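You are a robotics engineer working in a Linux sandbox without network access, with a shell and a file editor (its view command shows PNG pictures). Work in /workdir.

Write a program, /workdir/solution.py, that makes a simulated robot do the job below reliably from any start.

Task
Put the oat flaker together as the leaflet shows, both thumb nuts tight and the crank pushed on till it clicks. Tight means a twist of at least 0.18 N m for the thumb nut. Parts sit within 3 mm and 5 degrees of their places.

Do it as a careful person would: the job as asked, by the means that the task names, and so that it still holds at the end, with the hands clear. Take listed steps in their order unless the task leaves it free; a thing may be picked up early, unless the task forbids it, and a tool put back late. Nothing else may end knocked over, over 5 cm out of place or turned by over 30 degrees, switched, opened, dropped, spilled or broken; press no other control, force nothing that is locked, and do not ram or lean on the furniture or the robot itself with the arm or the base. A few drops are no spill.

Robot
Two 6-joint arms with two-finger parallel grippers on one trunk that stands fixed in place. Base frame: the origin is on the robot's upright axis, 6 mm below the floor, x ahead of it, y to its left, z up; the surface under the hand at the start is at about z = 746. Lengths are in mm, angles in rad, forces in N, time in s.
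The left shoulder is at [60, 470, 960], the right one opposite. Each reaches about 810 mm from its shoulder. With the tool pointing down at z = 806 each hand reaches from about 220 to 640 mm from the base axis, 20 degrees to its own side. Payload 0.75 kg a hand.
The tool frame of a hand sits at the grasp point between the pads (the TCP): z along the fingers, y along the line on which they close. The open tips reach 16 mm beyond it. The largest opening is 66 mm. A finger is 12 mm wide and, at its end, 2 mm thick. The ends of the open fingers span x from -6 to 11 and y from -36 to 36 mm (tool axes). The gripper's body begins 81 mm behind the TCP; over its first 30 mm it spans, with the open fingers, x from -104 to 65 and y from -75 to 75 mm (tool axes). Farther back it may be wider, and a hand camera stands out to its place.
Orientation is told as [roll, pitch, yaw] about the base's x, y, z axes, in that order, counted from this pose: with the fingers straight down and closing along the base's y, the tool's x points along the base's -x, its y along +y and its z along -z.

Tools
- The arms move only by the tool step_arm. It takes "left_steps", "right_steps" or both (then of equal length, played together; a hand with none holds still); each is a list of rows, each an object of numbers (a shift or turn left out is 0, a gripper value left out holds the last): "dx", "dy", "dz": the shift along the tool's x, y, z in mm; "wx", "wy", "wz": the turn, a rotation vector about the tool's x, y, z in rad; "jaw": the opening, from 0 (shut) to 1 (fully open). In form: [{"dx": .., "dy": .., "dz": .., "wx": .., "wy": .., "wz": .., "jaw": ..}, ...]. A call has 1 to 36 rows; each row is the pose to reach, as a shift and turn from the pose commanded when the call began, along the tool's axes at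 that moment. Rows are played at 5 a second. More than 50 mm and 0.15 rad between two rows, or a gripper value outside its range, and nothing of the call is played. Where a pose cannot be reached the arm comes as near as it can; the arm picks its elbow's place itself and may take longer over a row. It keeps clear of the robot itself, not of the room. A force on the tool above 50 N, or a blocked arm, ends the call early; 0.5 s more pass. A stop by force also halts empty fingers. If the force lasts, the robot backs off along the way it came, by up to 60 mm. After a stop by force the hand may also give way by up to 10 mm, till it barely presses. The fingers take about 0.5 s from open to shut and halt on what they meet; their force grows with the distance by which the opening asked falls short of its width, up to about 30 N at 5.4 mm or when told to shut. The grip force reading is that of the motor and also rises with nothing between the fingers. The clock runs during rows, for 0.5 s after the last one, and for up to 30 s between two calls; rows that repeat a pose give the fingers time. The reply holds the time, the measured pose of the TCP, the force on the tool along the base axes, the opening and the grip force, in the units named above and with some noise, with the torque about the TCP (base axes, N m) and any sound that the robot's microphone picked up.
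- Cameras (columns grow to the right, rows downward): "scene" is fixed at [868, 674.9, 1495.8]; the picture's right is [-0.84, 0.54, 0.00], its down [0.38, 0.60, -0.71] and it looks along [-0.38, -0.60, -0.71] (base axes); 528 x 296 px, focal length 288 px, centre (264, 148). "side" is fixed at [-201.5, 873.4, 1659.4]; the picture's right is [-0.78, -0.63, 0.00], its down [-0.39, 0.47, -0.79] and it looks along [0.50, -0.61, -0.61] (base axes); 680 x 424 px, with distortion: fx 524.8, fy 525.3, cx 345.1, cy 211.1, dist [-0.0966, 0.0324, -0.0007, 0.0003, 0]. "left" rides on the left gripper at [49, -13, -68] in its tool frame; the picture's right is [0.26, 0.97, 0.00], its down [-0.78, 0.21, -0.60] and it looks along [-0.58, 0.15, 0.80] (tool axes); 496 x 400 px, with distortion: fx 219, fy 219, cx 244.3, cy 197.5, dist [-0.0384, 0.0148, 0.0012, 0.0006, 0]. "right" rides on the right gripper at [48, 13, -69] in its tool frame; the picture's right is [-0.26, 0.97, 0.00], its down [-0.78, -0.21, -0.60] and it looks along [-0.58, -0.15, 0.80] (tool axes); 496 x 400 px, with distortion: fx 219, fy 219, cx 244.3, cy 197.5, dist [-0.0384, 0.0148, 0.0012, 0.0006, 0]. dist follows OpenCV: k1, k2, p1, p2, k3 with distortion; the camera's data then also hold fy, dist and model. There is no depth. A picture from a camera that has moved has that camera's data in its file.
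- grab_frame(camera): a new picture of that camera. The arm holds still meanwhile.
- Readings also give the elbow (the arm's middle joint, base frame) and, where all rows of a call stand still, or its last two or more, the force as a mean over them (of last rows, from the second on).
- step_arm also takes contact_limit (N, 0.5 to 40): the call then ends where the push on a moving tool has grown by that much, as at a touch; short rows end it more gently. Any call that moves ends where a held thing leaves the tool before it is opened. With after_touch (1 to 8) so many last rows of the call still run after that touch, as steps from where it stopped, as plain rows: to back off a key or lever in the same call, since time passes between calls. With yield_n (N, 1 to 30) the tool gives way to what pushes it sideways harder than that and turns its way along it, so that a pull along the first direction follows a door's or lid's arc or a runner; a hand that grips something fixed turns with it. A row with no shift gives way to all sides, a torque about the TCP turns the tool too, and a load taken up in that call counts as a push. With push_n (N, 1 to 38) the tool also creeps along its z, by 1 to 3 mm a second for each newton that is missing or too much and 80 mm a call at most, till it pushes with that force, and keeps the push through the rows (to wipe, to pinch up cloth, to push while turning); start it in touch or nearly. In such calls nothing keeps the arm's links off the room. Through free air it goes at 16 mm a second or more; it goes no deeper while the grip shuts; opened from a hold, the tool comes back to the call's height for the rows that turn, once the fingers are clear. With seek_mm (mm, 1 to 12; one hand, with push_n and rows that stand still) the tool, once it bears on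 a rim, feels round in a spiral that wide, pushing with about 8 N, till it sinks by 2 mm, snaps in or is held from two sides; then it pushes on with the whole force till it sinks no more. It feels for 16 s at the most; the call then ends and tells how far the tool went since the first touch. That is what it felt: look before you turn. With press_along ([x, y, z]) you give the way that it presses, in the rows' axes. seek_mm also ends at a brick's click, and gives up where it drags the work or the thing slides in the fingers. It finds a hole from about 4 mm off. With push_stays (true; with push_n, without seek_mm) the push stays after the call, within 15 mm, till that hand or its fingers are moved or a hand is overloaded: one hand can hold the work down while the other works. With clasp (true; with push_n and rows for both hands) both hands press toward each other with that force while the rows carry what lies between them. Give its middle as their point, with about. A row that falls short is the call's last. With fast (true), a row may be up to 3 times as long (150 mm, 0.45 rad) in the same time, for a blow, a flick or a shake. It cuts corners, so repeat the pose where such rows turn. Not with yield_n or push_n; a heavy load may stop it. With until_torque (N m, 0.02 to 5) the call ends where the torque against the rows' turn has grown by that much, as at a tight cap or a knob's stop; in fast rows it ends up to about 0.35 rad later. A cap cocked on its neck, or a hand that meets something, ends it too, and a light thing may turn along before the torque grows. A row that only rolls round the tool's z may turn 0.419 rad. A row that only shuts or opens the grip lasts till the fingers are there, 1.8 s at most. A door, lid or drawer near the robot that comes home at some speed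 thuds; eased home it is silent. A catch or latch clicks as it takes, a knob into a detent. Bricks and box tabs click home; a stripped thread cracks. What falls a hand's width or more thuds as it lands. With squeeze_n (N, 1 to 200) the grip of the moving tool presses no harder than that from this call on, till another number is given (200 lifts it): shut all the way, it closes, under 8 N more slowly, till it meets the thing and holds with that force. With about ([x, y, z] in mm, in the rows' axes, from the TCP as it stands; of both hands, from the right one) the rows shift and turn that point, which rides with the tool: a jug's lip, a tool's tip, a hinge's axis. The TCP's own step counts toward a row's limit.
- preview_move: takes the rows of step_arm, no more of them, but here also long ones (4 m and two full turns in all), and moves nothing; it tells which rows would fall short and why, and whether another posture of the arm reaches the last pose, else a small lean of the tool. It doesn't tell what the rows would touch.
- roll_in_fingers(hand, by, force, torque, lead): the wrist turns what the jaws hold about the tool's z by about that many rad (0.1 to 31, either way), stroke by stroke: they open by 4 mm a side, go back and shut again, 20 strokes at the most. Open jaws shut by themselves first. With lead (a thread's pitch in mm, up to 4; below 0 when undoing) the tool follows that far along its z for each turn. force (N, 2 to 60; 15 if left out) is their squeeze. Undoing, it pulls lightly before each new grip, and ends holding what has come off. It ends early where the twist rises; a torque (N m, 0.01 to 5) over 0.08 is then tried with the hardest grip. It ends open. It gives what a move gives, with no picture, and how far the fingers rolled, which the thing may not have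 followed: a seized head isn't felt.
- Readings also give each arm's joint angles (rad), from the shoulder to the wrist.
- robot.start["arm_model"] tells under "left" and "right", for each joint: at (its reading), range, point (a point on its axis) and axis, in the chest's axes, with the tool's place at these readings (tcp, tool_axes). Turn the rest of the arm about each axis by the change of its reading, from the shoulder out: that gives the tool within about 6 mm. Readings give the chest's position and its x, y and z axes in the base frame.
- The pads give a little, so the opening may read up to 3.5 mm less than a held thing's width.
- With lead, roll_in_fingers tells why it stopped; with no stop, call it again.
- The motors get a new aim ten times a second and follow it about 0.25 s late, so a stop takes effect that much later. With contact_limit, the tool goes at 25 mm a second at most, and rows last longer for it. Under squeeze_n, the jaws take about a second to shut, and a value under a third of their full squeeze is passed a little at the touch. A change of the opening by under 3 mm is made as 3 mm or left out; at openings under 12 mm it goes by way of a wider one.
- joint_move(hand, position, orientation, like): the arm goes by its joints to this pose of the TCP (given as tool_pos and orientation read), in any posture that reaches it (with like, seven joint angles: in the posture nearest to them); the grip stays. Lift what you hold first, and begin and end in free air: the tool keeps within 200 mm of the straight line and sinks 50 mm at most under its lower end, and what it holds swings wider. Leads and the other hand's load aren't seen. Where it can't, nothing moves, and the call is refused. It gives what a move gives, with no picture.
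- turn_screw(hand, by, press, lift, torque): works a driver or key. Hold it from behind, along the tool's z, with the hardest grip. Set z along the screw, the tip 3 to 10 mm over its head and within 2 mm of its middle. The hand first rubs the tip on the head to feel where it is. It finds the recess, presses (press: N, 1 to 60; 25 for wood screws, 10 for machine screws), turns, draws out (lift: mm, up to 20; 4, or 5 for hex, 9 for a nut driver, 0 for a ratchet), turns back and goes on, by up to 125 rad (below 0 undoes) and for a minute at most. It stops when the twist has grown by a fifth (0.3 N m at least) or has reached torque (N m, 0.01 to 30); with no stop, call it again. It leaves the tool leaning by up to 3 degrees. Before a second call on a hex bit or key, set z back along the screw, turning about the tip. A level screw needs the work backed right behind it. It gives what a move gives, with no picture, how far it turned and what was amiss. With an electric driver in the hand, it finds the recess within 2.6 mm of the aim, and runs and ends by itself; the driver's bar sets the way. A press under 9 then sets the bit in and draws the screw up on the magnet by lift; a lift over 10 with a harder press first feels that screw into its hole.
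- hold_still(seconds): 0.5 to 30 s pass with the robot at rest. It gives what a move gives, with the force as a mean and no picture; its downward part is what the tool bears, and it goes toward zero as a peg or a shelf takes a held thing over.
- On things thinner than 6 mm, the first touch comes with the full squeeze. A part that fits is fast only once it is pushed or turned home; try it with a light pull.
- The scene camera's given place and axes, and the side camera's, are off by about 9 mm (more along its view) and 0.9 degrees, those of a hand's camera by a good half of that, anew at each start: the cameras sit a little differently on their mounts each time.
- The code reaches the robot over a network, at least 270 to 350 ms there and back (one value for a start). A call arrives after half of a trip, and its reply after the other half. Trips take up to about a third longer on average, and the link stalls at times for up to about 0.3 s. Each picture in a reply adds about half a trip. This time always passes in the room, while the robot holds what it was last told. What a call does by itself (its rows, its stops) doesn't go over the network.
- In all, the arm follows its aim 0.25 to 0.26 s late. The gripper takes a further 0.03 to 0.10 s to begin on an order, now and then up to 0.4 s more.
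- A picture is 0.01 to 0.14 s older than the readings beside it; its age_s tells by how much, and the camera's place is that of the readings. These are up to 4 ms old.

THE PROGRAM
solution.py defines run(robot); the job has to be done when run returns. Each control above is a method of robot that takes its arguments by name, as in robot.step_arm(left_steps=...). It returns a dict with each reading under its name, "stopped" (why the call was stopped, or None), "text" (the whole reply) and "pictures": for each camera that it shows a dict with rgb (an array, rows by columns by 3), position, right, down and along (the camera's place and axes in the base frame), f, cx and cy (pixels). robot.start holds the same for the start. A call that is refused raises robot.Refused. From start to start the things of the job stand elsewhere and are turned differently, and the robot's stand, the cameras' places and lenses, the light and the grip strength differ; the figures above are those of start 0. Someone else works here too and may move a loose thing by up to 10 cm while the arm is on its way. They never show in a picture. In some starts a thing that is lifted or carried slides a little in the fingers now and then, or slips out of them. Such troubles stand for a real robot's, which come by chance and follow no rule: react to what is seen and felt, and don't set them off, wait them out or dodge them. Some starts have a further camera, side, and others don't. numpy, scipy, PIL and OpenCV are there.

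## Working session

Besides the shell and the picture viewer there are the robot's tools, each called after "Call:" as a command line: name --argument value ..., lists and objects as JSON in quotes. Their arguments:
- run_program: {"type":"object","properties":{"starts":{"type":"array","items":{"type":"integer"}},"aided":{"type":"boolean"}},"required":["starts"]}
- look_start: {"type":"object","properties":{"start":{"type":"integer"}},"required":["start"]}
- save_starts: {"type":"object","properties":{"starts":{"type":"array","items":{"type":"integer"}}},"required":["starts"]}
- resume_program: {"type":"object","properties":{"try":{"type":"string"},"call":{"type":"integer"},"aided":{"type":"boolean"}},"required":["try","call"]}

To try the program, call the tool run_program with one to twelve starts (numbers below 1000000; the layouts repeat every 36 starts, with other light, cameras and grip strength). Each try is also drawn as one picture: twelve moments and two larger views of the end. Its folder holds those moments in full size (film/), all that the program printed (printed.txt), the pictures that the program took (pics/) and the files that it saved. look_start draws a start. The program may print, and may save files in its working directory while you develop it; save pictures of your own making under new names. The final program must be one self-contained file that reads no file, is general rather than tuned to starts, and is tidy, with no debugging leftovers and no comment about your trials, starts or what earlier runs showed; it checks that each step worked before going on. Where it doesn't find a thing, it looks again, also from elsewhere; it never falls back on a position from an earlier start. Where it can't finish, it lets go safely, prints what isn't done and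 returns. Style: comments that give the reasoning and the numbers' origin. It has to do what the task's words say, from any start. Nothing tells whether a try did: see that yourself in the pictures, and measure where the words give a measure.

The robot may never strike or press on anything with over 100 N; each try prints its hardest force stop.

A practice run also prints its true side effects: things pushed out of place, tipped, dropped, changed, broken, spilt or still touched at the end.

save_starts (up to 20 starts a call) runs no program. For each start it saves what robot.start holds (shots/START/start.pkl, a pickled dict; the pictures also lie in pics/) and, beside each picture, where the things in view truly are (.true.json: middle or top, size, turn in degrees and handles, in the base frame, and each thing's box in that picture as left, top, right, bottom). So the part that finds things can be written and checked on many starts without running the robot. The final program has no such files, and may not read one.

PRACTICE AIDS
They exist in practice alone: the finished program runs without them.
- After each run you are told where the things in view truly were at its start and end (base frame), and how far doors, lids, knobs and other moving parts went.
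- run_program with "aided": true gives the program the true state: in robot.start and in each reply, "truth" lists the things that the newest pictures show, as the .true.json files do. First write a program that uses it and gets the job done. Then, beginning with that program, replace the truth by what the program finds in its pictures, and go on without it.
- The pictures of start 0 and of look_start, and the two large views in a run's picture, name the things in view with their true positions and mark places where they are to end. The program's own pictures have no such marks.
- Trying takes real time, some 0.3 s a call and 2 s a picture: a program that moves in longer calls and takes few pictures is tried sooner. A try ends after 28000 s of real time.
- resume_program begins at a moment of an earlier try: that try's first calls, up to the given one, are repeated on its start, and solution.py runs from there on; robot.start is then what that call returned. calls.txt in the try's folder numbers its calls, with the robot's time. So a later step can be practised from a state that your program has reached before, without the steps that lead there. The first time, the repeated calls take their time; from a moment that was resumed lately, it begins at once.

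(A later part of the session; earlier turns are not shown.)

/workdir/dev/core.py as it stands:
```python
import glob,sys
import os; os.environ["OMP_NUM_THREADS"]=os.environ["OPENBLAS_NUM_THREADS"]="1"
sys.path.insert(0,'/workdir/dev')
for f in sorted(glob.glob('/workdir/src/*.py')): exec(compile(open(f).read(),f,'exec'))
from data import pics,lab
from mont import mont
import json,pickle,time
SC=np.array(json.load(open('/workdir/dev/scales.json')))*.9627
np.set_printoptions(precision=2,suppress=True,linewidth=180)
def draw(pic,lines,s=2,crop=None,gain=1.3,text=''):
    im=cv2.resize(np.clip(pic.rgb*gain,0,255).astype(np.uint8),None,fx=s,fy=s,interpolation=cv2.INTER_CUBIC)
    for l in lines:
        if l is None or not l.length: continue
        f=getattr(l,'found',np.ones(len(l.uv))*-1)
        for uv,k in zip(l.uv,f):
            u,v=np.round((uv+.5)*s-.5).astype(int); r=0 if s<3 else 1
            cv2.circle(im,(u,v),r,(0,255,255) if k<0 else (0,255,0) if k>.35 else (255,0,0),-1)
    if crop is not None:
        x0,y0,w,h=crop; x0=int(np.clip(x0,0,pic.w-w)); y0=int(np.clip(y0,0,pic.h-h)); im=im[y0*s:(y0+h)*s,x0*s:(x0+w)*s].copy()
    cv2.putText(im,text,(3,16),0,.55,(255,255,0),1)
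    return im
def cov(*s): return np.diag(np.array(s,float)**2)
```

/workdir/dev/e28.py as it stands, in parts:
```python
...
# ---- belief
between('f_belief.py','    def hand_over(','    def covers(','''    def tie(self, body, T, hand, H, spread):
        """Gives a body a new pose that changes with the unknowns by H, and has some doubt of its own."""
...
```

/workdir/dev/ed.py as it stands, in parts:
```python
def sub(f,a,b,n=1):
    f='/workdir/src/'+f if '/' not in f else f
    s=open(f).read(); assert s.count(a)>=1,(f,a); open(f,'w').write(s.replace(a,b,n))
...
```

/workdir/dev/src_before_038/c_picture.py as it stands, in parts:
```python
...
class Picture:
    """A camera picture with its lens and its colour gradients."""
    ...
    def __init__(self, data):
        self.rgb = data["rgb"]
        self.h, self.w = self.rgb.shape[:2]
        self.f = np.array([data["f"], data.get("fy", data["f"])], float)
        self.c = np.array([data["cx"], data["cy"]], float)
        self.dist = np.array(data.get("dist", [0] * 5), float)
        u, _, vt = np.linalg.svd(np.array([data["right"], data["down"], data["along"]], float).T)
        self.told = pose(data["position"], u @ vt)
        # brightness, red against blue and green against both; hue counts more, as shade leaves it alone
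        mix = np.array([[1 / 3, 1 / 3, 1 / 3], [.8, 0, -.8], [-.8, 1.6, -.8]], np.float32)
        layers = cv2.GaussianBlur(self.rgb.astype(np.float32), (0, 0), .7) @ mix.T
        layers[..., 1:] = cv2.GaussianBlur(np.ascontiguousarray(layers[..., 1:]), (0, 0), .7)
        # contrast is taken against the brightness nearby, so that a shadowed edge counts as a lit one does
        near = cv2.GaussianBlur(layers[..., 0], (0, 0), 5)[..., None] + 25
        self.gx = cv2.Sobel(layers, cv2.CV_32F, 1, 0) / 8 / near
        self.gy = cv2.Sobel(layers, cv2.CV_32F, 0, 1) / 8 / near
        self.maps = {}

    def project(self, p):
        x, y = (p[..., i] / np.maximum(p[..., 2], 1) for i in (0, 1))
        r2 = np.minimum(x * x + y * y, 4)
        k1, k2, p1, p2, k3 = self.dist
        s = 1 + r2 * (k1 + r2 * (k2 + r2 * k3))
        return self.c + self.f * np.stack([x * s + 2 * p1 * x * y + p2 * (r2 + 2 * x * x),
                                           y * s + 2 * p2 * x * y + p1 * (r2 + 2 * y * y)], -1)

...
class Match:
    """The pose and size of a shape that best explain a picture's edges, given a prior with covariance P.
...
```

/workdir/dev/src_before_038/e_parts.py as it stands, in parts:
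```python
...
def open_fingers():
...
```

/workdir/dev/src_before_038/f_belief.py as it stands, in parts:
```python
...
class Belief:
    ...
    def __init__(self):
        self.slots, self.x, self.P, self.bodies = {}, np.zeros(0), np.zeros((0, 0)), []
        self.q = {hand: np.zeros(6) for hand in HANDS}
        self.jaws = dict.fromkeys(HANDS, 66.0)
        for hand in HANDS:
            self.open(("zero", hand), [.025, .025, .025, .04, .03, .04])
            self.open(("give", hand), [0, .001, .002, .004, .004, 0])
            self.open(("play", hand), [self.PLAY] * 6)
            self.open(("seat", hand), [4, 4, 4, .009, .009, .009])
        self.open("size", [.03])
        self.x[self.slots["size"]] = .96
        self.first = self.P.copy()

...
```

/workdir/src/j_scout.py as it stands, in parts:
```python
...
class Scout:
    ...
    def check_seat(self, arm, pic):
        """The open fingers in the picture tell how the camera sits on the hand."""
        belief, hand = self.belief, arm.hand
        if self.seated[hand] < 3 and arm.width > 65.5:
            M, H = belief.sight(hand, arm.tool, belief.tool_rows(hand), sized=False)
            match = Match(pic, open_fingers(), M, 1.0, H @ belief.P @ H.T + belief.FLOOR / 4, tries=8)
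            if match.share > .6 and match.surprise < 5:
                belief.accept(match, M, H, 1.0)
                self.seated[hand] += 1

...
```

```bash
cd /workdir && cat dev/ed.py && cat > dev/e1.py <<'EOF'
from ed import *
sub('c_picture','''        self.rgb = data["rgb"]
''','''        self.data, self.rgb = data, data["rgb"]
''')
sub('c_picture','''    def project(self, p):
''','''    def silhouette(self):
        """The same picture with all that is dark made one shade."""
        return Picture(dict(self.data, rgb=np.maximum(self.rgb, .35 * np.percentile(self.rgb, 85))))

    def project(self, p):
''')
sub('j_scout','''            match = Match(pic, open_fingers(), M, 1.0, H @ belief.P @ H.T + belief.FLOOR / 4, tries=8)
            if match.share > .6 and match.surprise < 5:
''','''            P = H @ belief.P @ H.T
            # the black fingers have inner edges too, which might be taken for their outline
            rough = Match(pic.silhouette(), open_fingers(), M, 1.0, P + belief.FLOOR / 4, tries=8)
            match = Match(pic, open_fingers(), rough.T, 1.0, P / 400 + belief.FLOOR / 4)
            if match.share > .65 and rough.surprise < 5:
''')
sub('f_belief','[4, 4, 4, .009, .009, .009]','[4, 4, 4, .006, .006, .006]')
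EOF
cd dev && python e1.py; cd ..; grep -n "" runs/037_start34/log.txt | awk '$2>=300 && $2<=316' | cut -c1-230 | tail -70
```

```text
def sub(f,a,b,n=1):
    f='/workdir/src/'+f if '/' not in f else f
    s=open(f).read(); assert s.count(a)>=1,(f,a); open(f,'w').write(s.replace(a,b,n))
def between(f,a,b,new):
    """replace from the start of a up to the start of b (None: the end)"""
    f='/workdir/src/'+f if '/' not in f else f
    s=open(f).read(); i=s.index(a); j=len(s) if b is None else s.index(b,i); open(f,'w').write(s[:i]+new+s[j:])
839: 314  762.0 VERIFY left clamp True up -0.3 aside 0.2 angle 0.6
840: 314  762.0 CHECKPOINT attempt right clamp cpu 71
841: 314  762.0 TAKE clamp left cost 5.0 tilt 53 w 16.9 spot None
842: 315  769.7   move right v42 to [ 340.9 -377.2 1070.4] err [ 0.9 -1.2  0.4] [-0.2 -0.2 -0. ] w 65.9 F [6.2, 3.2, 3.7]
843: 315  769.7    NOROUTE 2 30.0 hand-base (all 20.0) at [ 341.  376. 1070.]
844: 315  769.7    NOROUTE q [-0.32 -0.21  1.77 -0.    1.58 -0.32] [-0.29  1.08  0.91 -0.3   2.03  2.8 ]
845: 315  769.7 TROUBLE the left arm finds no clear way
846: 315  769.7 CHECKPOINT attempt right clamp cpu 75
847: 315  769.7 TAKE clamp left cost 5.0 tilt 53 w 16.9 spot None
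848: 315  769.7    NOROUTE 2 30.0 hand-base (all 20.0) at [ 341.  376. 1070.]
849: 315  769.7    NOROUTE q [-0.32 -0.21  1.77 -0.    1.58 -0.32] [-0.29  1.08  0.91 -0.3   2.03  2.8 ]
850: 315  769.7 TROUBLE the left arm finds no clear way
851: 315  769.7 CHECKPOINT attempt right clamp cpu 78
852: 315  769.7 TAKE clamp left cost 5.0 tilt 53 w 16.9 spot None
853: 315  769.7    NOROUTE 2 30.0 hand-base (all 20.0) at [ 341.  376. 1070.]
854: 315  769.7    NOROUTE q [-0.32 -0.21  1.77 -0.    1.58 -0.32] [-0.29  1.08  0.91 -0.3   2.03  2.8 ]
855: 315  769.7 TROUBLE the left arm finds no clear way
856: 315  769.7 CHECKPOINT attempt right clamp cpu 81
857: 315  769.7 TAKE clamp left cost 5.0 tilt 53 w 16.9 spot None
858: 315  769.7    NOROUTE 2 30.0 hand-base (all 20.0) at [ 341.  376. 1070.]
859: 315  769.7    NOROUTE q [-0.32 -0.21  1.77 -0.    1.58 -0.32] [-0.29  1.08  0.91 -0.3   2.03  2.8 ]
860: 315  769.7 TROUBLE the left arm finds no clear way
861: 315  769.7 CHECKPOINT attempt right clamp cpu 84
862: 315  769.7 TAKE clamp left cost 5.0 tilt 53 w 16.9 spot None
863: 315  769.7    NOROUTE 2 30.0 hand-base (all 20.0) at [ 341.  376. 1070.]
864: 315  769.7    NOROUTE q [-0.32 -0.21  1.77 -0.    1.58 -0.32] [-0.29  1.08  0.91 -0.3   2.03  2.8 ]
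865: 315  769.7 TROUBLE the left arm finds no clear way
866: 315  769.7 CHECKPOINT attempt right clamp cpu 87
867: 315  769.7 TAKE clamp left cost 5.0 tilt 53 w 16.9 spot None
868: 315  769.7    NOROUTE 2 30.0 hand-base (all 20.0) at [ 341.  376. 1070.]
869: 315  769.7    NOROUTE q [-0.32 -0.21  1.77 -0.    1.58 -0.32] [-0.29  1.08  0.91 -0.3   2.03  2.8 ]
870: 315  769.7 TROUBLE the left arm finds no clear way
871: 315  769.7 CHECKPOINT attempt right clamp cpu 90
872: 315  769.7 TAKE clamp left cost 5.0 tilt 53 w 16.9 spot None
873: 315  769.7    NOROUTE 2 30.0 hand-base (all 20.0) at [ 341.  376. 1070.]
874: 315  769.7    NOROUTE q [-0.32 -0.21  1.77 -0.    1.58 -0.32] [-0.29  1.08  0.91 -0.3   2.03  2.8 ]
875: 315  769.7 TROUBLE the left arm finds no clear way
876: 315  769.7 CHECKPOINT attempt right clamp cpu 93
877: 315  769.7 TAKE clamp left cost 5.0 tilt 53 w 16.9 spot None
878: 315  769.7    NOROUTE 2 30.0 hand-base (all 20.0) at [ 341.  376. 1070.]
879: 315  769.7    NOROUTE q [-0.32 -0.21  1.77 -0.    1.58 -0.32] [-0.29  1.08  0.91 -0.3   2.03  2.8 ]
880: 315  769.7 TROUBLE the left arm finds no clear way
881: 315  769.7 CHECKPOINT attempt right clamp cpu 96
882: 315  769.7 TAKE clamp left cost 5.0 tilt 53 w 16.9 spot None
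883: 315  769.7    NOROUTE 2 30.0 hand-base (all 20.0) at [ 341.  376. 1070.]
884: 315  769.7    NOROUTE q [-0.32 -0.21  1.77 -0.    1.58 -0.32] [-0.29  1.08  0.91 -0.3   2.03  2.8 ]
885: 315  769.7 TROUBLE the left arm finds no clear way
886: 315  769.7 size 0.94
887: 315  769.7 left zero [ 7.81 -3.95  0.21  0.4   0.85  7.34] give [ 0.    0.25  0.76 -0.53  0.09  0.  ] seat [-0.02  4.32  0.02 -4.69 -3.   -2.73] learnt [-0.  1.  2. -0.  2.  2.  3. -3. -1. -3.  0. -2.]
888: 315  769.7 right zero [-14.56   1.41  -6.16  57.81 -11.67   4.7 ] give [ 0.   -0.24  0.41 -2.04 -3.25  0.  ] seat [ 2.85  5.13 -5.49  4.62  6.62 -0.95] learnt [ 1.  0.  5.  0. -1.  3.  2. -1.  1. -1. -3. -2.]
889: 315  769.7 BODY base [490.4  14.  814.2] yaw 6 tilt 0.2 
890: 315  769.7 BODY right tray [ 502.3 -303.3  747.3] yaw 7 tilt 0.1 
891: 315  769.7 BODY lid [ 564.8 -382.6  753.4] yaw 1 tilt 0.2 
892: 315  769.7 BODY hopper [ 578.4 -229.2  781.2] yaw -0 tilt 0.9 
893: 315  769.7 BODY long roller [475.1   1.4 847.1] yaw 5 tilt 135.0 fitted
894: 315  769.7 BODY short roller [506.9  16.1 847.1] yaw 6 tilt 29.9 fitted
895: 315  769.7 BODY crank [ 429.5 -404.4  750.1] yaw 9 tilt 89.7 
896: 315  769.7 BODY left tray [416.3 325.2 754.2] yaw 3 tilt 0.3 
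897: 315  769.7 BODY side [495.2 -38.4 806.8] yaw 5 tilt 0.3 fitted
898: 315  769.7 BODY side [485.3  66.6 806.6] yaw -174 tilt 0.3 fitted
899: 315  769.7 BODY plate [314.  273.8 747.5] yaw 3 tilt 0.5 
900: 315  769.7 BODY cup [490.2  14.1 778.5] yaw 96 tilt 0.3 fitted
901: 315  769.7 BODY clamp [485.   66.  859.6] yaw 6 tilt 0.3 fitted
902: 315  769.7 BODY clamp [413.6 297.4 747.8] yaw -177 tilt 0.2 
903: 315  769.7 BODY block [495.5 -38.6 843.5] yaw 6 tilt 0.3 fitted
904: 315  769.7 BODY block [485.2  66.3 843.3] yaw 6 tilt 0.2 fitted
905: 315  769.7 BODY nut [318.3 378.1 747.8] yaw 0 tilt 0.2 
906: 315  769.7 BODY brush [392.3 345.  795. ] yaw -3 tilt 0.1 
907: 315  769.7 BODY nut [280.  101.1 743.5] yaw -149 tilt 2.4 
908: 315  769.7 CHECKPOINT end cpu 100Traceback (most recent call last):
  File "/workdir/dev/e1.py", line 2, in <module>
    sub('c_picture','''        self.rgb = data["rgb"]
    ~~~^^^^^^^^^^^^^^^^^^^^^^^^^^^^^^^^^^^^^^^^^^^^^^
    ''','''        self.data, self.rgb = data, data["rgb"]
    ^^^^^^^^^^^^^^^^^^^^^^^^^^^^^^^^^^^^^^^^^^^^^^^^^^^^^^
    ''')
    ^^^^
  File "/workdir/dev/ed.py", line 3, in sub
    s=open(f).read(); assert s.count(a)>=1,(f,a); open(f,'w').write(s.replace(a,b,n))
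      ~~~~^^^
FileNotFoundError: [Errno 2] No such file or directory: '/workdir/src/c_picture'
```

```bash
cd /workdir && sed -i "s|f='/workdir/src/'+f if '/' not in f else f|f='/workdir/src/'+f.removesuffix('.py')+'.py' if '/' not in f else f|" dev/ed.py && cd dev && python e1.py; cd ..; cat src/d_links.py; sed -n 1,107p src/a_head.py
```

```text
# ---------------------------------------------------------------- the arms' geometry

# Link lengths and joint ranges as robot.start["arm_model"] gives them.  The joints are waist,
# shoulder, elbow, forearm roll, wrist pitch and tool roll, all signed as on the right arm.
SHOULDER = {"left": np.array([60., 470, 960]), "right": np.array([60., -470, 960])}
UPPER_ARM, FOREARM, HAND = np.array([59.55, 0, 300]), 300.0, 199.7
LOWEST = np.array([-3.05, -1.81, .04, -3.05, -1.83, -3.05])
HIGHEST = np.array([3.05, 1.22, 3.10, 3.05, 2.19, 3.05])
FINGERS_DOWN = np.diag([-1., 1, -1])
TOOL_IN_WRIST = np.array([[0, 0, 1.], [0, 1, 0], [-1, 0, 0]])
# Where the hand cameras' pictures say they sit in the tool frame.
MOUNT = {"left": pose([48.85, -11.85, -69.35], rot([-.5435, -.418, 1.2634])),
         "right": pose([47.17, 13.45, -69.8], rot([-.4485, -.5817, 1.7585]))}


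def chain(hand, q):
    """The tool's pose, and each joint's axis and a point on it."""
    waist = rot(q[0] * Z)
    elbow = SHOULDER[hand] + waist @ rot(q[1] * Y) @ UPPER_ARM
    fore = waist @ rot((q[1] + q[2] - math.pi / 2) * Y)
    wrist = elbow + FOREARM * fore[:, 0]
    rolled = fore @ rot(q[3] * X)
    last = rolled @ rot(q[4] * Y) @ rot(q[5] * X)
    axes = np.array([Z, waist[:, 1], waist[:, 1], fore[:, 0], rolled[:, 1], last[:, 0]])
    points = np.array([SHOULDER[hand], SHOULDER[hand], elbow, wrist, wrist, wrist])
    return pose(wrist + HAND * last[:, 0], last @ TOOL_IN_WRIST), axes, points


def tool_at(hand, q):
    return chain(hand, q)[0]


def jacobian(hand, q):
    T, axes, points = chain(hand, q)
    return np.r_[np.cross(axes, T[:3, 3] - points).T, axes.T]


def joints_for(hand, T):
    """Joint angles for one pose or many, elbow up and wrist pitched down; NaN where out of reach."""
    T = np.asarray(T)
    w = T[..., :3, 3] - HAND * T[..., :3, 2] - SHOULDER[hand]
    upper, lean = np.linalg.norm(UPPER_ARM), math.atan2(UPPER_ARM[0], UPPER_ARM[2])
    c = ((w * w).sum(-1) - upper ** 2 - FOREARM ** 2) / (2 * upper * FOREARM)
    bend = np.arccos(np.where(np.abs(c) <= 1, c, np.nan))
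    waist = np.arctan2(w[..., 1], w[..., 0])
    shoulder = (np.arctan2(np.hypot(w[..., 0], w[..., 1]), w[..., 2]) - lean
                - np.arctan2(FOREARM * np.sin(bend), upper + FOREARM * np.cos(bend)))
    dip = shoulder + bend + lean - math.pi / 2
    fore = np.stack([np.cos(waist) * np.cos(dip), np.sin(waist) * np.cos(dip), -np.sin(dip)], -1)
    side = np.stack([-np.sin(waist), np.cos(waist), 0 * waist], -1)
    M = np.stack([fore, side, np.cross(fore, side)], -2) @ T[..., :3, :3] @ TOOL_IN_WRIST.T
    return np.stack([waist, shoulder, bend + lean, np.arctan2(M[..., 1, 0], -M[..., 2, 0]),
                     np.arccos(np.clip(M[..., 0, 0], -1, 1)), np.arctan2(M[..., 0, 1], M[..., 0, 2])], -1)


def weight_torques(hand, q, load=0.0):
    """The torque (N m) of the links' weight and a held load (kg) about each joint.

    The masses are rough ones for an arm of this class; only the proportions matter,
    as the give per N m is estimated.
    """
    T, axes, points = chain(hand, q)
    masses = [(.8, (points[1] + points[2]) / 2, 2), (.85, (points[2] + points[3]) / 2, 3),
              (.75, points[3] + 90 * T[:3, 2], 5), (load, T[:3, 3], 5)]
    torque = np.zeros(6)
    for mass, centre, last in masses:
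        torque[:last] += (np.cross(centre - points, -.00981 * mass * Z) * axes).sum(1)[:last]
    return torque


def leaning(heading, tilt, roll=0.0):
    """The tool's axes when its fingers point down and, by `tilt`, toward the heading."""
    return rot(heading * Z) @ rot(-tilt * Y) @ FINGERS_DOWN @ rot(roll * Z)


"""Puts the oat flaker together.  Lengths are in mm, angles in rad."""
import collections
import contextlib
import itertools
import math

import cv2
import numpy as np
from scipy.spatial import ConvexHull
from scipy.spatial.transform import Rotation

cv2.setNumThreads(1)
X, Y, Z = np.eye(3)
DEG = math.pi / 180
HANDS = ("left", "right")
OTHER = {"left": "right", "right": "left"}
SIDE = {"left": 1, "right": -1}


# ---------------------------------------------------------------- poses

def unit(v):
    return v / (np.linalg.norm(v, axis=-1, keepdims=True) + 1e-12)


def skew(v):
    return np.array([[0, -v[2], v[1]], [v[2], 0, -v[0]], [-v[1], v[0], 0]])


def rot(w):
    """Rotation matrix of a rotation vector."""
    return cv2.Rodrigues(np.asarray(w, float))[0]


def rotvec(R):
    return Rotation.from_matrix(R).as_rotvec()


def wrap(a, period=2 * math.pi):
    return (a + period / 2) % period - period / 2


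def pose(p=(0, 0, 0), R=None):
    T = np.eye(4)
    T[:3, 3] = p
    if R is not None:
        T[:3, :3] = R
    return T


def inv(T):
    return np.linalg.inv(T)


def carry(T, points):
    """Points taken along by a pose; with many poses, one row of points for each."""
    return np.asarray(points, float) @ T[..., :3, :3].swapaxes(-1, -2) + (T[:3, 3] if T.ndim == 2 else T[:, None, :3, 3])


def nudge(T, d):
    """T shifted by d[:3] and turned by d[3:6] about its own origin, both along the outer axes."""
    return pose(T[:3, 3] + d[:3], rot(d[3:6]) @ T[:3, :3])


def gap(A, B):
    """The nudge that takes B to A."""
    return np.r_[A[:3, 3] - B[:3, 3], rotvec(A[:3, :3] @ B[:3, :3].T)]


def lever(r):
    """How a nudge of one point shows at a point r farther on the same rigid thing."""
    A = np.eye(6)
    A[:3, 3:] = -skew(r)
    return A


def both(R):
    """Turns both halves of a nudge."""
    return np.kron(np.eye(2), R)


def shifted(T, v):
    return pose(T[:3, 3] + v, T[:3, :3])


def yaw_of(T):
    return math.atan2(T[1, 0] - T[0, 1], T[0, 0] + T[1, 1])


def level(p, yaw=0.0):
    return pose(p, rot(yaw * Z))


def between(A, B, t):
    return nudge(A, t * gap(B, A))


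class Trouble(Exception):
    """A step has not worked; the message says what was seen or felt."""


class Stopped(Trouble):
    """The robot has ended a move early."""


class NoWay(Trouble):
    """A move was not begun, as there is no room or reach for it."""
```

```bash
cd /workdir && cat src/k_plan.py src/l_steps.py
```

```text
# ---------------------------------------------------------------- choosing a grip

LIFT = 45  # clears the pegs and holders on the trays
# Where a part may be pinched: the point between the pads, the line on which they close, the
# width there, and what it costs beside the best place.  The dearest are for parts that have fallen over.
PINCHES = {
    "side": [((0, 0, 76), Y, 18, 0), ((46, 0, 105), Y, 18, 6), ((46, 0, 50), Y, 18, 6), ((46, 0, 100), X, 18.2, 6)],
    "nut": [((0, 0, 12), X, 25, 0), ((0, 0, 15), X, 25, 2)],
    "block": [((0, 0, 11), Y, 18, 0), ((0, 0, 15), Y, 18, 1), ((29, 0, 14), Y, 18, 5), ((0, 0, 4.5), Y, 18, 5),
              ((0, 4.5, 9.8), Z, BLOCK_HIGH, 5)],
    "clamp": [((0, 0, 10), Y, 18, 0), ((0, 0, 13), Y, 18, 1.5), ((24, 0, 11), Y, 18, 4), ((0, 4.5, 8), Z, CLAMP_HIGH, 5)],
    "plate": [((0, y, 8.5), X, 53.8, y / 70) for y in (0, 30, 55)] + [((21.9, 0, 8.5), X, 10.8, 2.5)],
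    "cup": [((0, 0, 44), X, 55, 0), ((26, 0, 44), X, 3, .8)], "brush": [((0, 0, 66), X, 15, 0)],
    "long roller": [((0, -1, 0), X, 34, 0)], "short roller": [((0, 0, 0), X, 34, 0)],
    "hopper": [((46.6, 0, 76), X, 3, 0)], "lid": [((0, 0, 31), X, 24, 0)],
    # a little aslant and shallow, one finger passes over the crank's arm, so that the hand can lean well outward
    "crank": [((-a / 9, y, 0), rot(a * DEG * Y) @ Z, 21.6, 0) for a in (12, -12) for y in (-6, -7.5)]
    + [((0, -5.5, 0), Z, 21.6, 0), ((0, -36, -72), Z, 21.6, 3)],
}
# Parts that the hand can't turn from face to face are let go aslant and tip the rest of the way:
# by so many degrees, some less than would balance them on their edge.
TIPS = {"block": 36, "clamp": 38, "nut": 22}


def grips_for(kind, size):
    """All ways of holding a kind of part: the tool's pose in the part's frame, the width and the cost."""
    found, part = [], (SHAPES[kind], np.eye(4), size)
    for point, axis, width, cost in PINCHES[kind]:
        first = Y if axis[2] else -Z
        # the wall of a hollow can only be reached from above its rim
        wall = width < 12
        leans = np.arange(-45, 46, 7.5) if wall else np.arange(-180, 180, 7.5)
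        for lean, sign in itertools.product(leans * DEG, (1, -1)):
            z = rot(lean * axis) @ first
            R = np.c_[np.cross(sign * axis, z), sign * axis, z]
            G = pose(np.multiply(point, size) - R @ PAD, R)
            shapes = Room.hand_shapes(width * size + 6)[2 * wall:]
            if all(apart(shape, (G @ T)[None], 1, *part, 5)[0] > margin + .5 for shape, T, margin in shapes):
                # seen end on, the brush is only a ragged tuft
                end_on = kind == "brush" and abs(unit(carry(G, (48, 0, -70)) - carry(G, PAD))[2]) > .94
                found.append((G, width * size, cost + 2.5 * end_on))
    return found


def withdrawn(tools, distance):
    """Tool poses drawn back and up, in the plane between the fingers."""
    y, z = tools[..., :3, 1], tools[..., :3, 2]
    back = tools.copy()
    back[..., :3, 3] += distance * unit(Z - y[..., 2:] * y - z)
    return back


class Stop:
    """A place where a part is taken up or set down, with the cost of each grip there for each hand.

    `poses` are the part's equivalent poses, `lift` is its straight way out and `spare` how much
    wider than the part the fingers open.  Closing fingers turn a loose part square to themselves,
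    so the hand may come askew by one of the `twists`.  Room is checked only for grips that a plan
    would use.  `then` is the stop at which a part that was let go here comes to rest.
    """

    def __init__(self, planner, poses, lift, spare, twists=(0 * Z,)):
        self.planner, self.poses, self.lift, self.spare, self.then = planner, poses, lift, spare, self
        square = poses[None] @ planner.grips[:, None] @ pose(PAD)
        self.tools = np.tile(square, (1, len(twists), 1, 1))
        self.tools[..., :3, :3] = np.concatenate([rot(twist) @ square[..., :3, :3] for twist in twists], 1)
        self.tools = self.tools @ pose(-PAD)
        skews = np.repeat(np.linalg.norm(twists, axis=1), len(poses))
        self.spans = planner.widths[:, None] + 16 * skews
        down = -self.tools[..., 2, 2]
        fit = down > .25
        self.costs = np.full((2,) + down.shape, np.inf)
        self.checked = np.zeros(self.costs.shape, bool)
        for cost, hand in zip(self.costs, HANDS):
            # upright is steadiest
            cost[fit] = strain(hand, self.way(self.tools[fit]), planner.slack).max(0) + 1.5 * (1 - down[fit])
            cost += planner.tolls[:, None] / 2 + skews / (8 * DEG)

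    def way(self, tools):
        lifts = [np.pad(t * self.lift[:, None], ((0, 1), (3, 0))) for t in (0, .5, 1)]
        return np.array([tools + lift for lift in lifts] + [withdrawn(tools, 25), withdrawn(tools, 55)])

    def check(self, side, grip):
        """Adds the cost of tight room to that grip's best poses; says if there was any left to check."""
        costs, checked, planner = self.costs[side, grip], self.checked[side, grip], self.planner
        if checked[costs.argmin()] or costs.min() == np.inf:
            return False
        some = [i for i in np.argsort(costs) if np.isfinite(costs[i]) and not checked[i]][:6]
        tools = self.way(self.tools[grip, some]).reshape(-1, 4, 4)
        opening = min(66, self.spans[grip, some].max() + self.spare)
        any_gap = planner.room.clearance(HANDS[side], tools, opening, but=[planner.body], cap=3, alone=True)
        loose_gap = planner.room.beside(tools, opening, planner.neighbours, 12)
        any_gap, loose_gap = (g.reshape(-1, len(some)).min(0) for g in (any_gap, loose_gap))
        tight = .25 * (3 - any_gap) ** 1.5 + 2.5 * (1 - loose_gap / 12) ** 2
        costs[some] += np.where(any_gap > -.5 - 2 * planner.slack, tight, np.inf)
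        checked[some] = True
        return True


class Planner:
    """Finds the hand and grip that take a part to its seat, if need be by way of spots on the table.

    For a part that is held there is only the grip it has.  Then, and if `bold`, the limits are taken less strictly.
    """

    REGRIP = 3.0  # the cost of setting a part down and taking it anew

    def __init__(self, scout, body, bold=False):
        self.scout, self.room, self.body, self.size = scout, scout.room, body, scout.belief.size
        self.slack = bold or bool(body.hand)
        grips = [(inv(body.T), scout.belief.jaws[body.hand], 0)] if body.hand else grips_for(body.kind, self.size)
        self.grips, self.widths, self.tolls = (np.array(column) for column in zip(*grips))
        self.neighbours = [(b.shape, b.T, self.size) for b in scout.loose if b is not body]

    def stop_at(self, T, twists=(0 * Z,), lift=LIFT * Z, spare=10):
        return Stop(self, turned(T, *SYMMETRY[self.body.kind]), lift, spare, twists)

    def twists(self):
        """A light bar turns readily on the table.  If need be any part is turned, or tipped toward a shoulder."""
        skews = (0, 8, -8, 16, -16, 24, -24) if self.slack or self.body.kind in ("block", "clamp") else (0,)
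        tips = [a * unit(np.cross(self.body.T[:3, 3] - SHOULDER[hand], Z)) for hand in HANDS for a in (10, 20)]
        return [(a * Z + tip) * DEG for a in skews[:1 + 6 * SYMMETRY[self.body.kind][1]] for tip in [0] + tips * self.slack]

    def seat(self, step):
        stop = Stop(self, *step.ends(self.scout), 4)
        if step.kind == "crank":
            # the right hand pushes it by its hub, leaning away from the plate, and the left holds against that
            unfit = (self.grips[:, 2, 3] < -40) | (self.grips[:, 1, 2] < .3)
            stop.costs[HANDS.index("left")] = stop.costs[:, unfit] = np.inf
        return stop

    def spots(self, any_face):
        """Free places on the table before the base, where both arms reach, and on the trays."""
        body, scout, found = self.body, self.scout, []
        points = carry(self.room.frame, [(-140, y, 0) for y in (0, 50, -50, 100, -100)]
                       + [(x, y, 0) for x in (-120, -40, 40) for y in (240, -240)])
        points[:, 2] = scout.floor_under(points)
        for point, (rest, yaws) in itertools.product(points, square_rests(body.kind, self.size)[:None if any_face else 1]):
            for yaw in np.arange(0, yaws[-1] + .01, 30 * DEG):
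                T = level(point, yaw) @ rest
                if self.room.free(body.shape, T, [body] + scout.trays) > 12 and self.room.free(body.shape, T, [body]) > 1:
                    found.append(self.stop_at(T))
                    if any_face and body.kind in TIPS:
                        found += [self.aslant(found[-1], sign * TIPS[body.kind] * DEG) for sign in (1, -1)]
        return found

    def aslant(self, spot, angle):
        """The stop from which the part tips onto that spot."""
        T, hull = spot.poses[0], self.body.shape.hull * self.size
        U = tipped(T, carry(T, self.body.shape.middle), angle * T[:3, 0])
        stop = self.stop_at(shifted(U, (carry(T, hull)[:, 2].min() - carry(U, hull)[:, 2].min() + 2) * Z), spare=4)
        stop.then = spot
        stop.costs += 2
        return stop

    @classmethod
    def cheapest(cls, start, spots, goal):
        """The cost and the legs (from, to, hand's number, grip) of the best way, as far as costs are known."""
        holding, ways = start.costs.min(2), []
        putting, taking = (np.array([stop.costs.min(2) for stop in stops]) for stops in (spots, [s.then for s in spots]))
        came, best = [], (np.inf, [])
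        for _ in range(4 if spots else 1):
            total = holding + goal.costs.min(2)
            if total.min() < best[0]:
                grip, to, legs = np.unravel_index(total.argmin(), total.shape), goal, []
                for taken_at, put_with in zip(came[::-1], ways[::-1]):
                    legs.insert(0, (spots[taken_at[grip]].then, to, *grip))
                    to, grip = spots[taken_at[grip]], np.unravel_index(put_with[taken_at[grip]], total.shape)
                best = total.min(), [(start, to, *grip)] + legs
            if spots:
                put = (holding + putting).reshape(len(spots), -1)
                taken = taking + put.min(1)[:, None, None] + cls.REGRIP
                ways.append(put.argmin(1))
                came.append(taken.argmin(0))
                holding = taken.min(0)
        return best

    def first_leg(self, step):
        """The first move on the cheapest way of a part that lies in the room."""
        goal, spots = self.seat(step), []
        lift = goal.lift if step.near(self.scout, self.body.T) else LIFT * Z
        start = self.stop_at(self.body.T, self.twists(), 7 * Z if step.threads(self.scout, self.body.T) else lift)
        while True:
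            cost, legs = self.cheapest(start, spots, goal)
            if any(stop.check(side, grip) for *ends, side, grip in legs for stop in ends):
                continue
            if cost > self.REGRIP + .5 and not spots and (spots := self.spots(not upright(self.body.kind, self.body.T))):
                continue
            if not legs:
                return None
            _, to, side, grip = legs[0]
            best = grip, start.costs[side, grip].argmin()
            return Leg(cost, self.body, HANDS[side], start.tools[best], self.grips[grip], self.widths[grip],
                       start.spans[best], start.lift, None if to is goal else to.poses[0])

    def best_pose(self, stops):
        """The easiest pose at any of these stops for the part that is held; None if there is none."""
        side = HANDS.index(self.body.hand)
        while stops:
            stop = min(stops, key=lambda s: s.costs[side, 0].min())
            if not stop.check(side, 0):
                costs = stop.costs[side, 0]
                return stop.poses[costs.argmin()] if costs.min() < np.inf else None
        return None


# `tool` is where the hand takes the part, `span` how wide that is to the open fingers, `grip`
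# how it then holds it, and `spot` None if it goes to its seat.
Leg = collections.namedtuple("Leg", "cost body hand tool grip width span lift spot")

# ---------------------------------------------------------------- the leaflet

GROOVE, RECESS, BLOCK_Z = 6.5, 5.0, 80.0
AXLE_Z, CLAMP_Z = BLOCK_Z + SEAT_FLOOR + SHAFT, BLOCK_Z + BLOCK_HIGH
PLATE_Z = CLAMP_Z + CLAMP_HIGH
NUT_Z = PLATE_Z + PLATE_HIGH
HOPPER_Z = NUT_Z - 15
THREAD = 6.1  # how far above its seat a nut's thread takes; the pitch is 1 mm
END_PLAY = 2.8  # how far a roller can slide either way between the blocks


class Step:
    """A part's seat on the base.  It comes in against `way`, and has to pass `rims` that far before the seat.

    `drop` is how far before the seat the hand's way may end, where the fingers have no room to go on.
    """

    def __init__(self, kind, seat, *rims, drop=0.0, way=Z):
        self.kind, self.seat, self.drop, self.way = kind, np.array(seat, float), drop, way
        self.mouth, self.rims = rims[0], rims
        self.name = kind if KIT[kind][1] == 1 else ("left " if seat[1] > 0 else "right ") + kind
        self.body = None  # the part, once it has come to its guide
        self.done, self.turns = False, 0.0

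    def place(self, scout):
        return scout.base.T @ pose(self.seat * scout.belief.size)

    def poses(self, scout, height=0.0):
        """The poses in which the part is that far from its seat; the crank may point any way."""
        T = self.place(scout) @ pose(height * self.way)
        return turned(T, *((Y, 0) if self.kind == "crank" else SYMMETRY[self.kind]))

    def ends(self, scout):
        """The poses in which the part may be let go, and its straight way out from there."""
        return self.poses(scout, self.drop), scout.base.T[:3, :3] @ self.way * (self.mouth * scout.belief.size + 12)

    def miss(self, scout, T):
        """How far a pose is from the seat: along the way, across it, and by what angle."""
        local, (axis, steps) = inv(self.place(scout)) @ T, SYMMETRY[self.kind]
        if steps == 2:
            angle = min(np.linalg.norm(gap(T, seat)[3:]) for seat in self.poses(scout))
        else:
            axis = Y if self.kind == "crank" else axis
            angle = math.acos(np.clip(axis @ local[:3, :3] @ axis, -1, 1))
        return local[:3, 3] @ self.way, np.linalg.norm(np.cross(local[:3, 3], self.way)), angle

    def near(self, scout, T):
        """Whether a part at T is in its guide, or lies over it."""
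        height, aside, _ = self.miss(scout, T)
        return aside < 30 and -8 < height < self.mouth + 25

    def threads(self, scout, T):
        """Whether a part at T is on the rod, so that it can't fall off."""
        height, aside, _ = self.miss(scout, T)
        return self.seat[2] + self.mouth > ROD_TOP - 1 > self.seat[2] and height < self.mouth * scout.belief.size - 4 and aside < 5


def leaflet():
    def pair(kind, z, *rims, drop=0.0):
        return [Step(kind, (0, y, z), ROD_TOP - z, *rims, drop=drop) for y in (ROD_Y, -ROD_Y)]

    # The two rollers are one step; with the rear one in first, the hand can lean away from it.
    # First a roller's ends have to pass between the blocks, then its shafts into their slots.
    rollers = [Step(kind, (x, 0, AXLE_Z), 22, 10.5, drop=2) for kind, x in (("short roller", SEAT_X), ("long roller", -SEAT_X))]
    return ([Step("cup", (0, 0, -RECESS), RECESS)] + pair("side", -GROOVE, GROOVE) + pair("block", BLOCK_Z) + rollers
            + pair("clamp", CLAMP_Z, drop=3) + [Step("plate", (0, 0, PLATE_Z), ROD_TOP - PLATE_Z)]
            + pair("nut", NUT_Z, drop=THREAD) + [Step("hopper", (0, 0, HOPPER_Z), 15), Step("lid", (0, 0, HOPPER_Z + 79), 7)]
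            + [Step("crank", (-SEAT_X, -76, AXLE_Z), 15.4 + END_PLAY, drop=-END_PLAY - .7, way=-Y), Step("brush", SOCKET, 21.7)])
```

```bash
cd /workdir && awk '$1>=790 && $1<=832' runs/037_start18/log.txt | grep -v "sighting\|match \(side\|plate\|base\|left tray\)" | cut -c1-200 | tail -60
```

```text
 803 2133.2 CHECKPOINT attempt brush cpu 117
 803 2133.2 TAKE brush left cost 0.4 tilt 30 w 14.9 spot None
 804 2139.8   move right v42 to [ 340.7 -373.7 1069.2] err [ 0.7  2.3 -0.8] [0.4 0.1 0.3] w 37.2 F [8.1, 3.4, 3.3]
 805 2145.6   move left v42 to [452.  292.6 886.6] err [ 0.2 -0.2  0.3] [-0.4 -0.2  0.1] w 45.6 F [1.9, -0.2, 3.1]
 806 2145.6 PIC 173 left
 806 2145.6   TRUTH flaker brush [459.0, 276.0, 774.0] yaw 141.00 tilt 103 [751.0, 797.0]
 806 2145.6   match brush share 0.13 len 317 seen 0.89 sur 0.6 [-0.97  0.98 -0.37] [-0.03  0.09  0.  ]
 806 2145.6   match brush share 0.20 len 322 seen 0.88 sur 1.7 [ 0.69 -6.21 -3.32] [0.59 0.59 0.1 ]
 806 2145.6   match brush share 0.19 len 327 seen 0.90 sur 1.4 [ 0.27 -5.43 -3.01] [1.09 0.97 0.32]
 806 2145.6 FORGET brush
 806 2145.6 TROUBLE things are not where they were
 806 2145.6 CHECKPOINT attempt brush cpu 119
 808 2157.3   move left v42 to [403.3 325.2 972.2] err [0.9 0.3 0.9] [ 0.1 -0.   0. ] w 65.7 F [8.5, -3.8, 0.9]
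 809 2157.3 PIC 174 left
 809 2157.3   TRUTH flaker brush [459.0, 276.0, 774.0] yaw 141.00 tilt 103 [751.0, 797.0]
 810 2161.1   move left v42 to [409.5 279.7 969.6] err [-0.5  0.6 -1.7] [-0.   0.3  0.2] w 65.7 F [-7.3, 7.1, -1.7]
 811 2161.1 PIC 175 left
 811 2161.1   TRUTH flaker brush [459.0, 276.0, 774.0] yaw 141.00 tilt 103 [751.0, 797.0]
 811 2161.1 TAKE brush left cost 1.1 tilt 36 w 14.9 spot None
 812 2166.7   move left v42 to [465.1 246.  828.1] err [ 0.7  0.2 -0.2] [ 0.1  0.3 -0.2] w 45.6 F [-10.6, 9.3, 2.9]
 813 2166.7 PIC 176 left
 813 2166.7   TRUTH flaker brush [459.0, 276.0, 774.0] yaw 141.00 tilt 103 [751.0, 797.0]
 813 2166.7   match brush share 0.60 len 320 seen 0.71 sur 3.5 [-8.68 -3.86  4.71] [0.28 0.07 5.7 ]
 813 2166.7   match brush share 0.62 len 327 seen 0.73 sur 2.6 [-8.7  -3.6   5.83] [0.94 0.2  5.67]
 813 2166.7   match brush share 0.67 len 342 seen 0.76 sur 4.6 [-8.9  -1.78 14.91] [6.48 1.53 5.51]
 814 2170.0   move left v6 to [461.9 253.7 801.1] err [-0.   0.   0.2] [ 0.  -0.1  0.1] w 45.6 F [-5.4, 4.2, 2.5]
 815 2170.0 PIC 177 left
 815 2170.0   TRUTH flaker brush [459.0, 276.0, 774.0] yaw 141.00 tilt 103 [751.0, 797.0]
 815 2170.0   match brush share 0.55 len 447 seen 0.95 sur 4.9 [-0.81  1.9   4.6 ] [3.7  0.44 0.25]
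 815 2170.0   match brush share 0.48 len 415 seen 0.78 sur 1.8 [-0.29 -4.5   2.91] [1.45 0.38 1.07]
 815 2170.0   match brush share 0.61 len 455 seen 0.94 sur 2.9 [-1.17  1.49  7.73] [5.25 1.2  0.51]
 816 2172.9   move left v6 to [460.7 262.  780.8] err [0.8 0.5 0.6] [-0.2 -0.1 -0.2] w 45.6 F [-6.4, 5.2, 2.7]
 817 2174.6   grip left 0.0 -> 13.3
 818 2177.4   move left v7 to [460.8 261.2 826.4] err [ 0.2 -1.2  0.7] [-0.3  0.  -0.2] w 13.3 F [7.2, -6.0, -5.3]
 819 2177.4 PIC 178 left
 819 2177.4   TRUTH flaker brush [459.0, 276.0, 820.0] yaw 138.00 tilt 103 [797.0, 843.0]
 819 2177.4   match brush* share 0.58 len 477 seen 0.91 sur 4.4 [-1.46 -0.04  5.62] [3.29 0.64 0.59]
 819 2177.4   match brush* share 0.62 len 495 seen 0.92 sur 2.5 [-0.   -0.94 12.93] [ 7.09  1.82 -0.03]
 819 2177.4   match brush* share 0.62 len 492 seen 0.92 sur 2.9 [-0.35 -0.85 12.03] [6.53 1.97 0.19]
 819 2177.4   match brush* share 0.64 len 510 seen 0.94 sur 1.6 [ 0.2  -0.88 13.31] [ 4.38 14.19  1.98]
 819 2177.4   load [-51.5    1.34  46.97] doubt [0.53 0.32 0.74 1.6  0.44 1.1 ]
 820 2184.2   move left v28 to [442.1  76.8 876.2] err [ 0.1 -0.1 -0.1] [-0.1 -0.2  0. ] w 13.0 F [2.1, -2.2, 3.4]
 821 2188.0   move right v42 to [391.9 -59.8 942.3] err [-0.8 -1.3  1. ] [-0.2 -0.2  0.1] w 66.0 F [0.0, 0.0, 4.2]
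 822 2189.4   move left v6 to [441.7  77.  869.7] err [-0.4 -0.  -1.6] [ 0.   0.3 -0. ] w 13.0 F [-3.5, 2.7, 2.8]
 823 2189.4 PIC 179 left
 823 2189.4   TRUTH flaker brush [441.0, 75.0, 853.0] yaw -128.00 tilt 7 [795.0, 912.0]
 823 2189.4   match brush* share 0.61 len 452 seen 0.91 sur 2.9 [ 1.07  2.   -2.28] [ 0.96 -0.36  0.02]
 824 2189.4 PIC 180 right
 824 2189.4   TRUTH flaker brush [441.0, 75.0, 853.0] yaw -128.00 tilt 7 [795.0, 912.0]
 824 2189.4   match brush* share 0.40 len 137 seen 0.61 sur 2.8 [ 1.9  -0.49 -1.17] [ 0.09 -0.02  0.04]
 824 2189.4   load [-54.55   1.39  46.3 ] doubt [0.47 0.25 0.66 1.68 0.38 1.11]
 825 2192.1   move left v6 to [441.   76.2 869.9] err [-0.7  0.2 -0.5] [ 0.3 -0.1 -0.2] w 13.0 F [-8.2, 3.5, 2.7]
 826 2194.6   move left v2 to [441.5  74.5 868.1] err [-0.1 -1.5  6.7] [-0.7  0.1 -0. ] w 13.0 F [-3.2, 1.7, 6.2]
 827 2197.0    at [-2.33 -1.91 23.22]
 828 2199.4    at [-0.95 -2.49 23.2 ]
 829 2201.9    at [-0.34 -1.34 22.1 ]
 830 2204.3    at [-1.57  3.24 18.26]
 831 2206.6   move left v2 to [441.3  78.6 857. ] err [ 1.2 -0.6  0.6] [-0.1 -0.2 -0.1] w 13.0 F [2.2, -1.5, 3.0]
 831 2206.6 ENTRY brush 0 depth -1.8/3.3/9.4 of 10.0 aside 2.4
 832 2210.2   move right v42 to [ 340.7 -374.3 1072.4] err [0.7 1.7 2.4] [ 0.3 -0.3  0.2] w 66.0 F [2.0, 0.6, -3.4]
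```

```bash
cd /workdir && awk '$1>=832 && $1<=852' runs/037_start18/log.txt | grep -v "sighting\|match \(side\|plate\|base\|left tray\)" | cut -c1-170 | head -40; grep -n "brush" runs/037_start18/log.txt | awk '$2<803' | cut -c1-150 | tail -12; ls runs/037_start18 runs/037_start18/film; grep -n "def brush" -A12 src/e_parts.py
```

```text
 832 2210.2   move right v42 to [ 340.7 -374.3 1072.4] err [0.7 1.7 2.4] [ 0.3 -0.3  0.2] w 66.0 F [2.0, 0.6, -3.4]
 833 2213.1   move left v2 to [441.1  79.6 845.7] err [1.1 0.3 0.9] [-0.1 -0.1  0.2] w 13.0 F [-3.3, 2.1, 3.7]
 833 2213.1 SEAT brush height 0.9
 834 2214.8   grip left 29.0 -> 28.8
 835 2218.0   move left v6 to [453.1 104.1 890.9] err [-0.1  1.5 -1.2] [-0.  -0.  -0.1] w 28.8 F [1.5, -0.5, -3.9]
 836 2218.0 PIC 181 left
 836 2218.0   TRUTH flaker brush [389.0, 78.0, 756.0] yaw 114.00 tilt 89 [744.0, 768.0]
 836 2218.0   match brush share 0.17 len 237 seen 0.92 sur 1.9 [ 3.15  1.06 -2.01] [-0.69 -2.02 -0.22]
 836 2218.0 VERIFY brush False up 0.1 aside 1.9 angle 0.1
 836 2218.0   match brush share 0.18 len 250 seen 0.93 sur 2.3 [ 4.19 -1.11 -0.5 ] [-0.25 -2.   -0.04]
 836 2218.0 VERIFY brush False up 1.0 aside 5.3 angle 0.2
 837 2222.9   move left v42 to [ 341.   375.9 1070.1] err [ 1.  -0.1  0.1] [ 0.  -0.1  0. ] w 28.8 F [6.8, -3.0, 2.8]
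 838 2226.7   move right v42 to [381.5 -14.4 894.3] err [-0.6  2.7  0.4] [-0.  -0.   0.1] w 66.0 F [1.7, 1.9, 5.1]
 839 2226.7 PIC 182 right
 839 2226.7   TRUTH flaker brush [389.0, 78.0, 756.0] yaw 114.00 tilt 89 [744.0, 768.0]
 839 2226.7   match brush share 0.13 len 142 seen 0.51 sur 2.2 [ 1.05 -1.25 -0.93] [4.4  1.3  0.23]
 839 2226.7 VERIFY brush None up 0.1 aside 1.0 angle 0.2
 839 2226.7   match brush share 0.08 len 232 seen 0.85 sur 0.8 [-0.76  0.66 -0.65] [-1.24 -0.59 -0.02]
 839 2226.7 VERIFY brush False up 1.0 aside 4.3 angle 0.3
 840 2231.1   move right v42 to [ 340.5 -377.2 1071.9] err [ 0.5 -1.2  1.9] [0.1 0.1 0. ] w 66.0 F [8.3, 4.0, 3.5]
 841 2235.0   move left v42 to [406.2 140.4 895.9] err [-0.7 -1.3  0.4] [ 0.2 -0.2  0. ] w 66.0 F [1.6, -1.0, 4.6]
 842 2235.0 PIC 183 left
 842 2235.0   TRUTH flaker brush [389.0, 78.0, 756.0] yaw 114.00 tilt 89 [744.0, 768.0]
 842 2235.0   match brush share 0.28 len 255 seen 0.84 sur 1.9 [-2.47 -2.07 -0.88] [ 2.14  0.2  -0.05]
 842 2235.0 VERIFY brush None up 0.1 aside 0.5 angle 0.1
 842 2235.0   match brush share 0.26 len 277 seen 0.89 sur 3.0 [-3.81 -2.7   6.83] [1.49 0.29 0.01]
 842 2235.0 VERIFY brush None up 1.0 aside 3.9 angle 0.2
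 842 2235.0 FORGET brush
 842 2235.0 TROUBLE the brush is not in its seat
 842 2235.0 CHECKPOINT attempt brush cpu 125
 843 2241.8   move left v42 to [392.   90.1 970.4] err [ 1.3  1.8 -0.9] [-0.1  0.3  0.1] w 66.0 F [-7.2, 11.3, -2.8]
 844 2241.8 PIC 184 left
 844 2241.8   TRUTH flaker brush [389.0, 78.0, 756.0] yaw 114.00 tilt 89 [744.0, 768.0]
 845 2244.7   move left v42 to [387.1  69.4 971. ] err [-1.1  0.2 -0.2] [-0.   0.2 -0.2] w 66.0 F [-7.4, 12.4, -3.3]
 846 2244.7 PIC 185 left
 846 2244.7   TRUTH flaker brush [389.0, 78.0, 756.0] yaw 114.00 tilt 89 [744.0, 768.0]
 846 2244.7 FORGET brush
 846 2244.7 TROUBLE no grip takes a brush to its place
 846 2244.7 CHECKPOINT attempt brush cpu 144
 847 2266.3   move left v42 to [415.  131.9 972.3] err [-0.6  0.5  1. ] [-0.1  0.1  0.1] w 66.0 F [8.7, -9.2, 1.4]
120:  41  109.1   sighting brush 0.41 w1.0 p0.40 [635.  47. 752.]
136:  45  126.5   sighting brush 1.00 w1.0 p0.49 [452. 311. 755.]
137:  45  126.5   sighting brush 0.98 w1.0 p0.47 [443. 306. 758.]
138:  45  126.5   sighting brush 1.01 w1.0 p0.49 [451. 310. 755.]
160:  45  126.5 BODY brush [450.6 310.4 812.1] yaw 0 tilt 0.1 
169:  47  133.6   match brush share 0.64 len 237 seen 0.51 sur 1.7 [-2.6  -2.09  2.23] [-0.37 -0.57 -0.07]
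511: 195  476.9   match brush share 0.68 len 185 seen 0.89 sur 1.5 [ 0.71 -0.06 -1.11] [-0.2   0.04 -0.19]
801: 322  770.4   match brush share 0.71 len 345 seen 0.46 sur 3.0 [ 0.7   1.46 -1.21] [0.71 0.22 0.61]
runs/037_start18:
calls.txt
cp
film
film.png
joints.txt
log.txt
pics
printed.txt
shots
solution.py

runs/037_start18/film:
00_0s.png
01_80s.png
02_155s.png
03_221s.png
04_344s.png
05_539s.png
06_834s.png
07_1085s.png
08_1341s.png
09_1572s.png
10_1934s.png
11_2330s.png
```

```bash
cd /workdir/dev && RAW=1 python sh.py 037_start18 173,174,176,179,180,181 1 3
```

```text
(no output)
```

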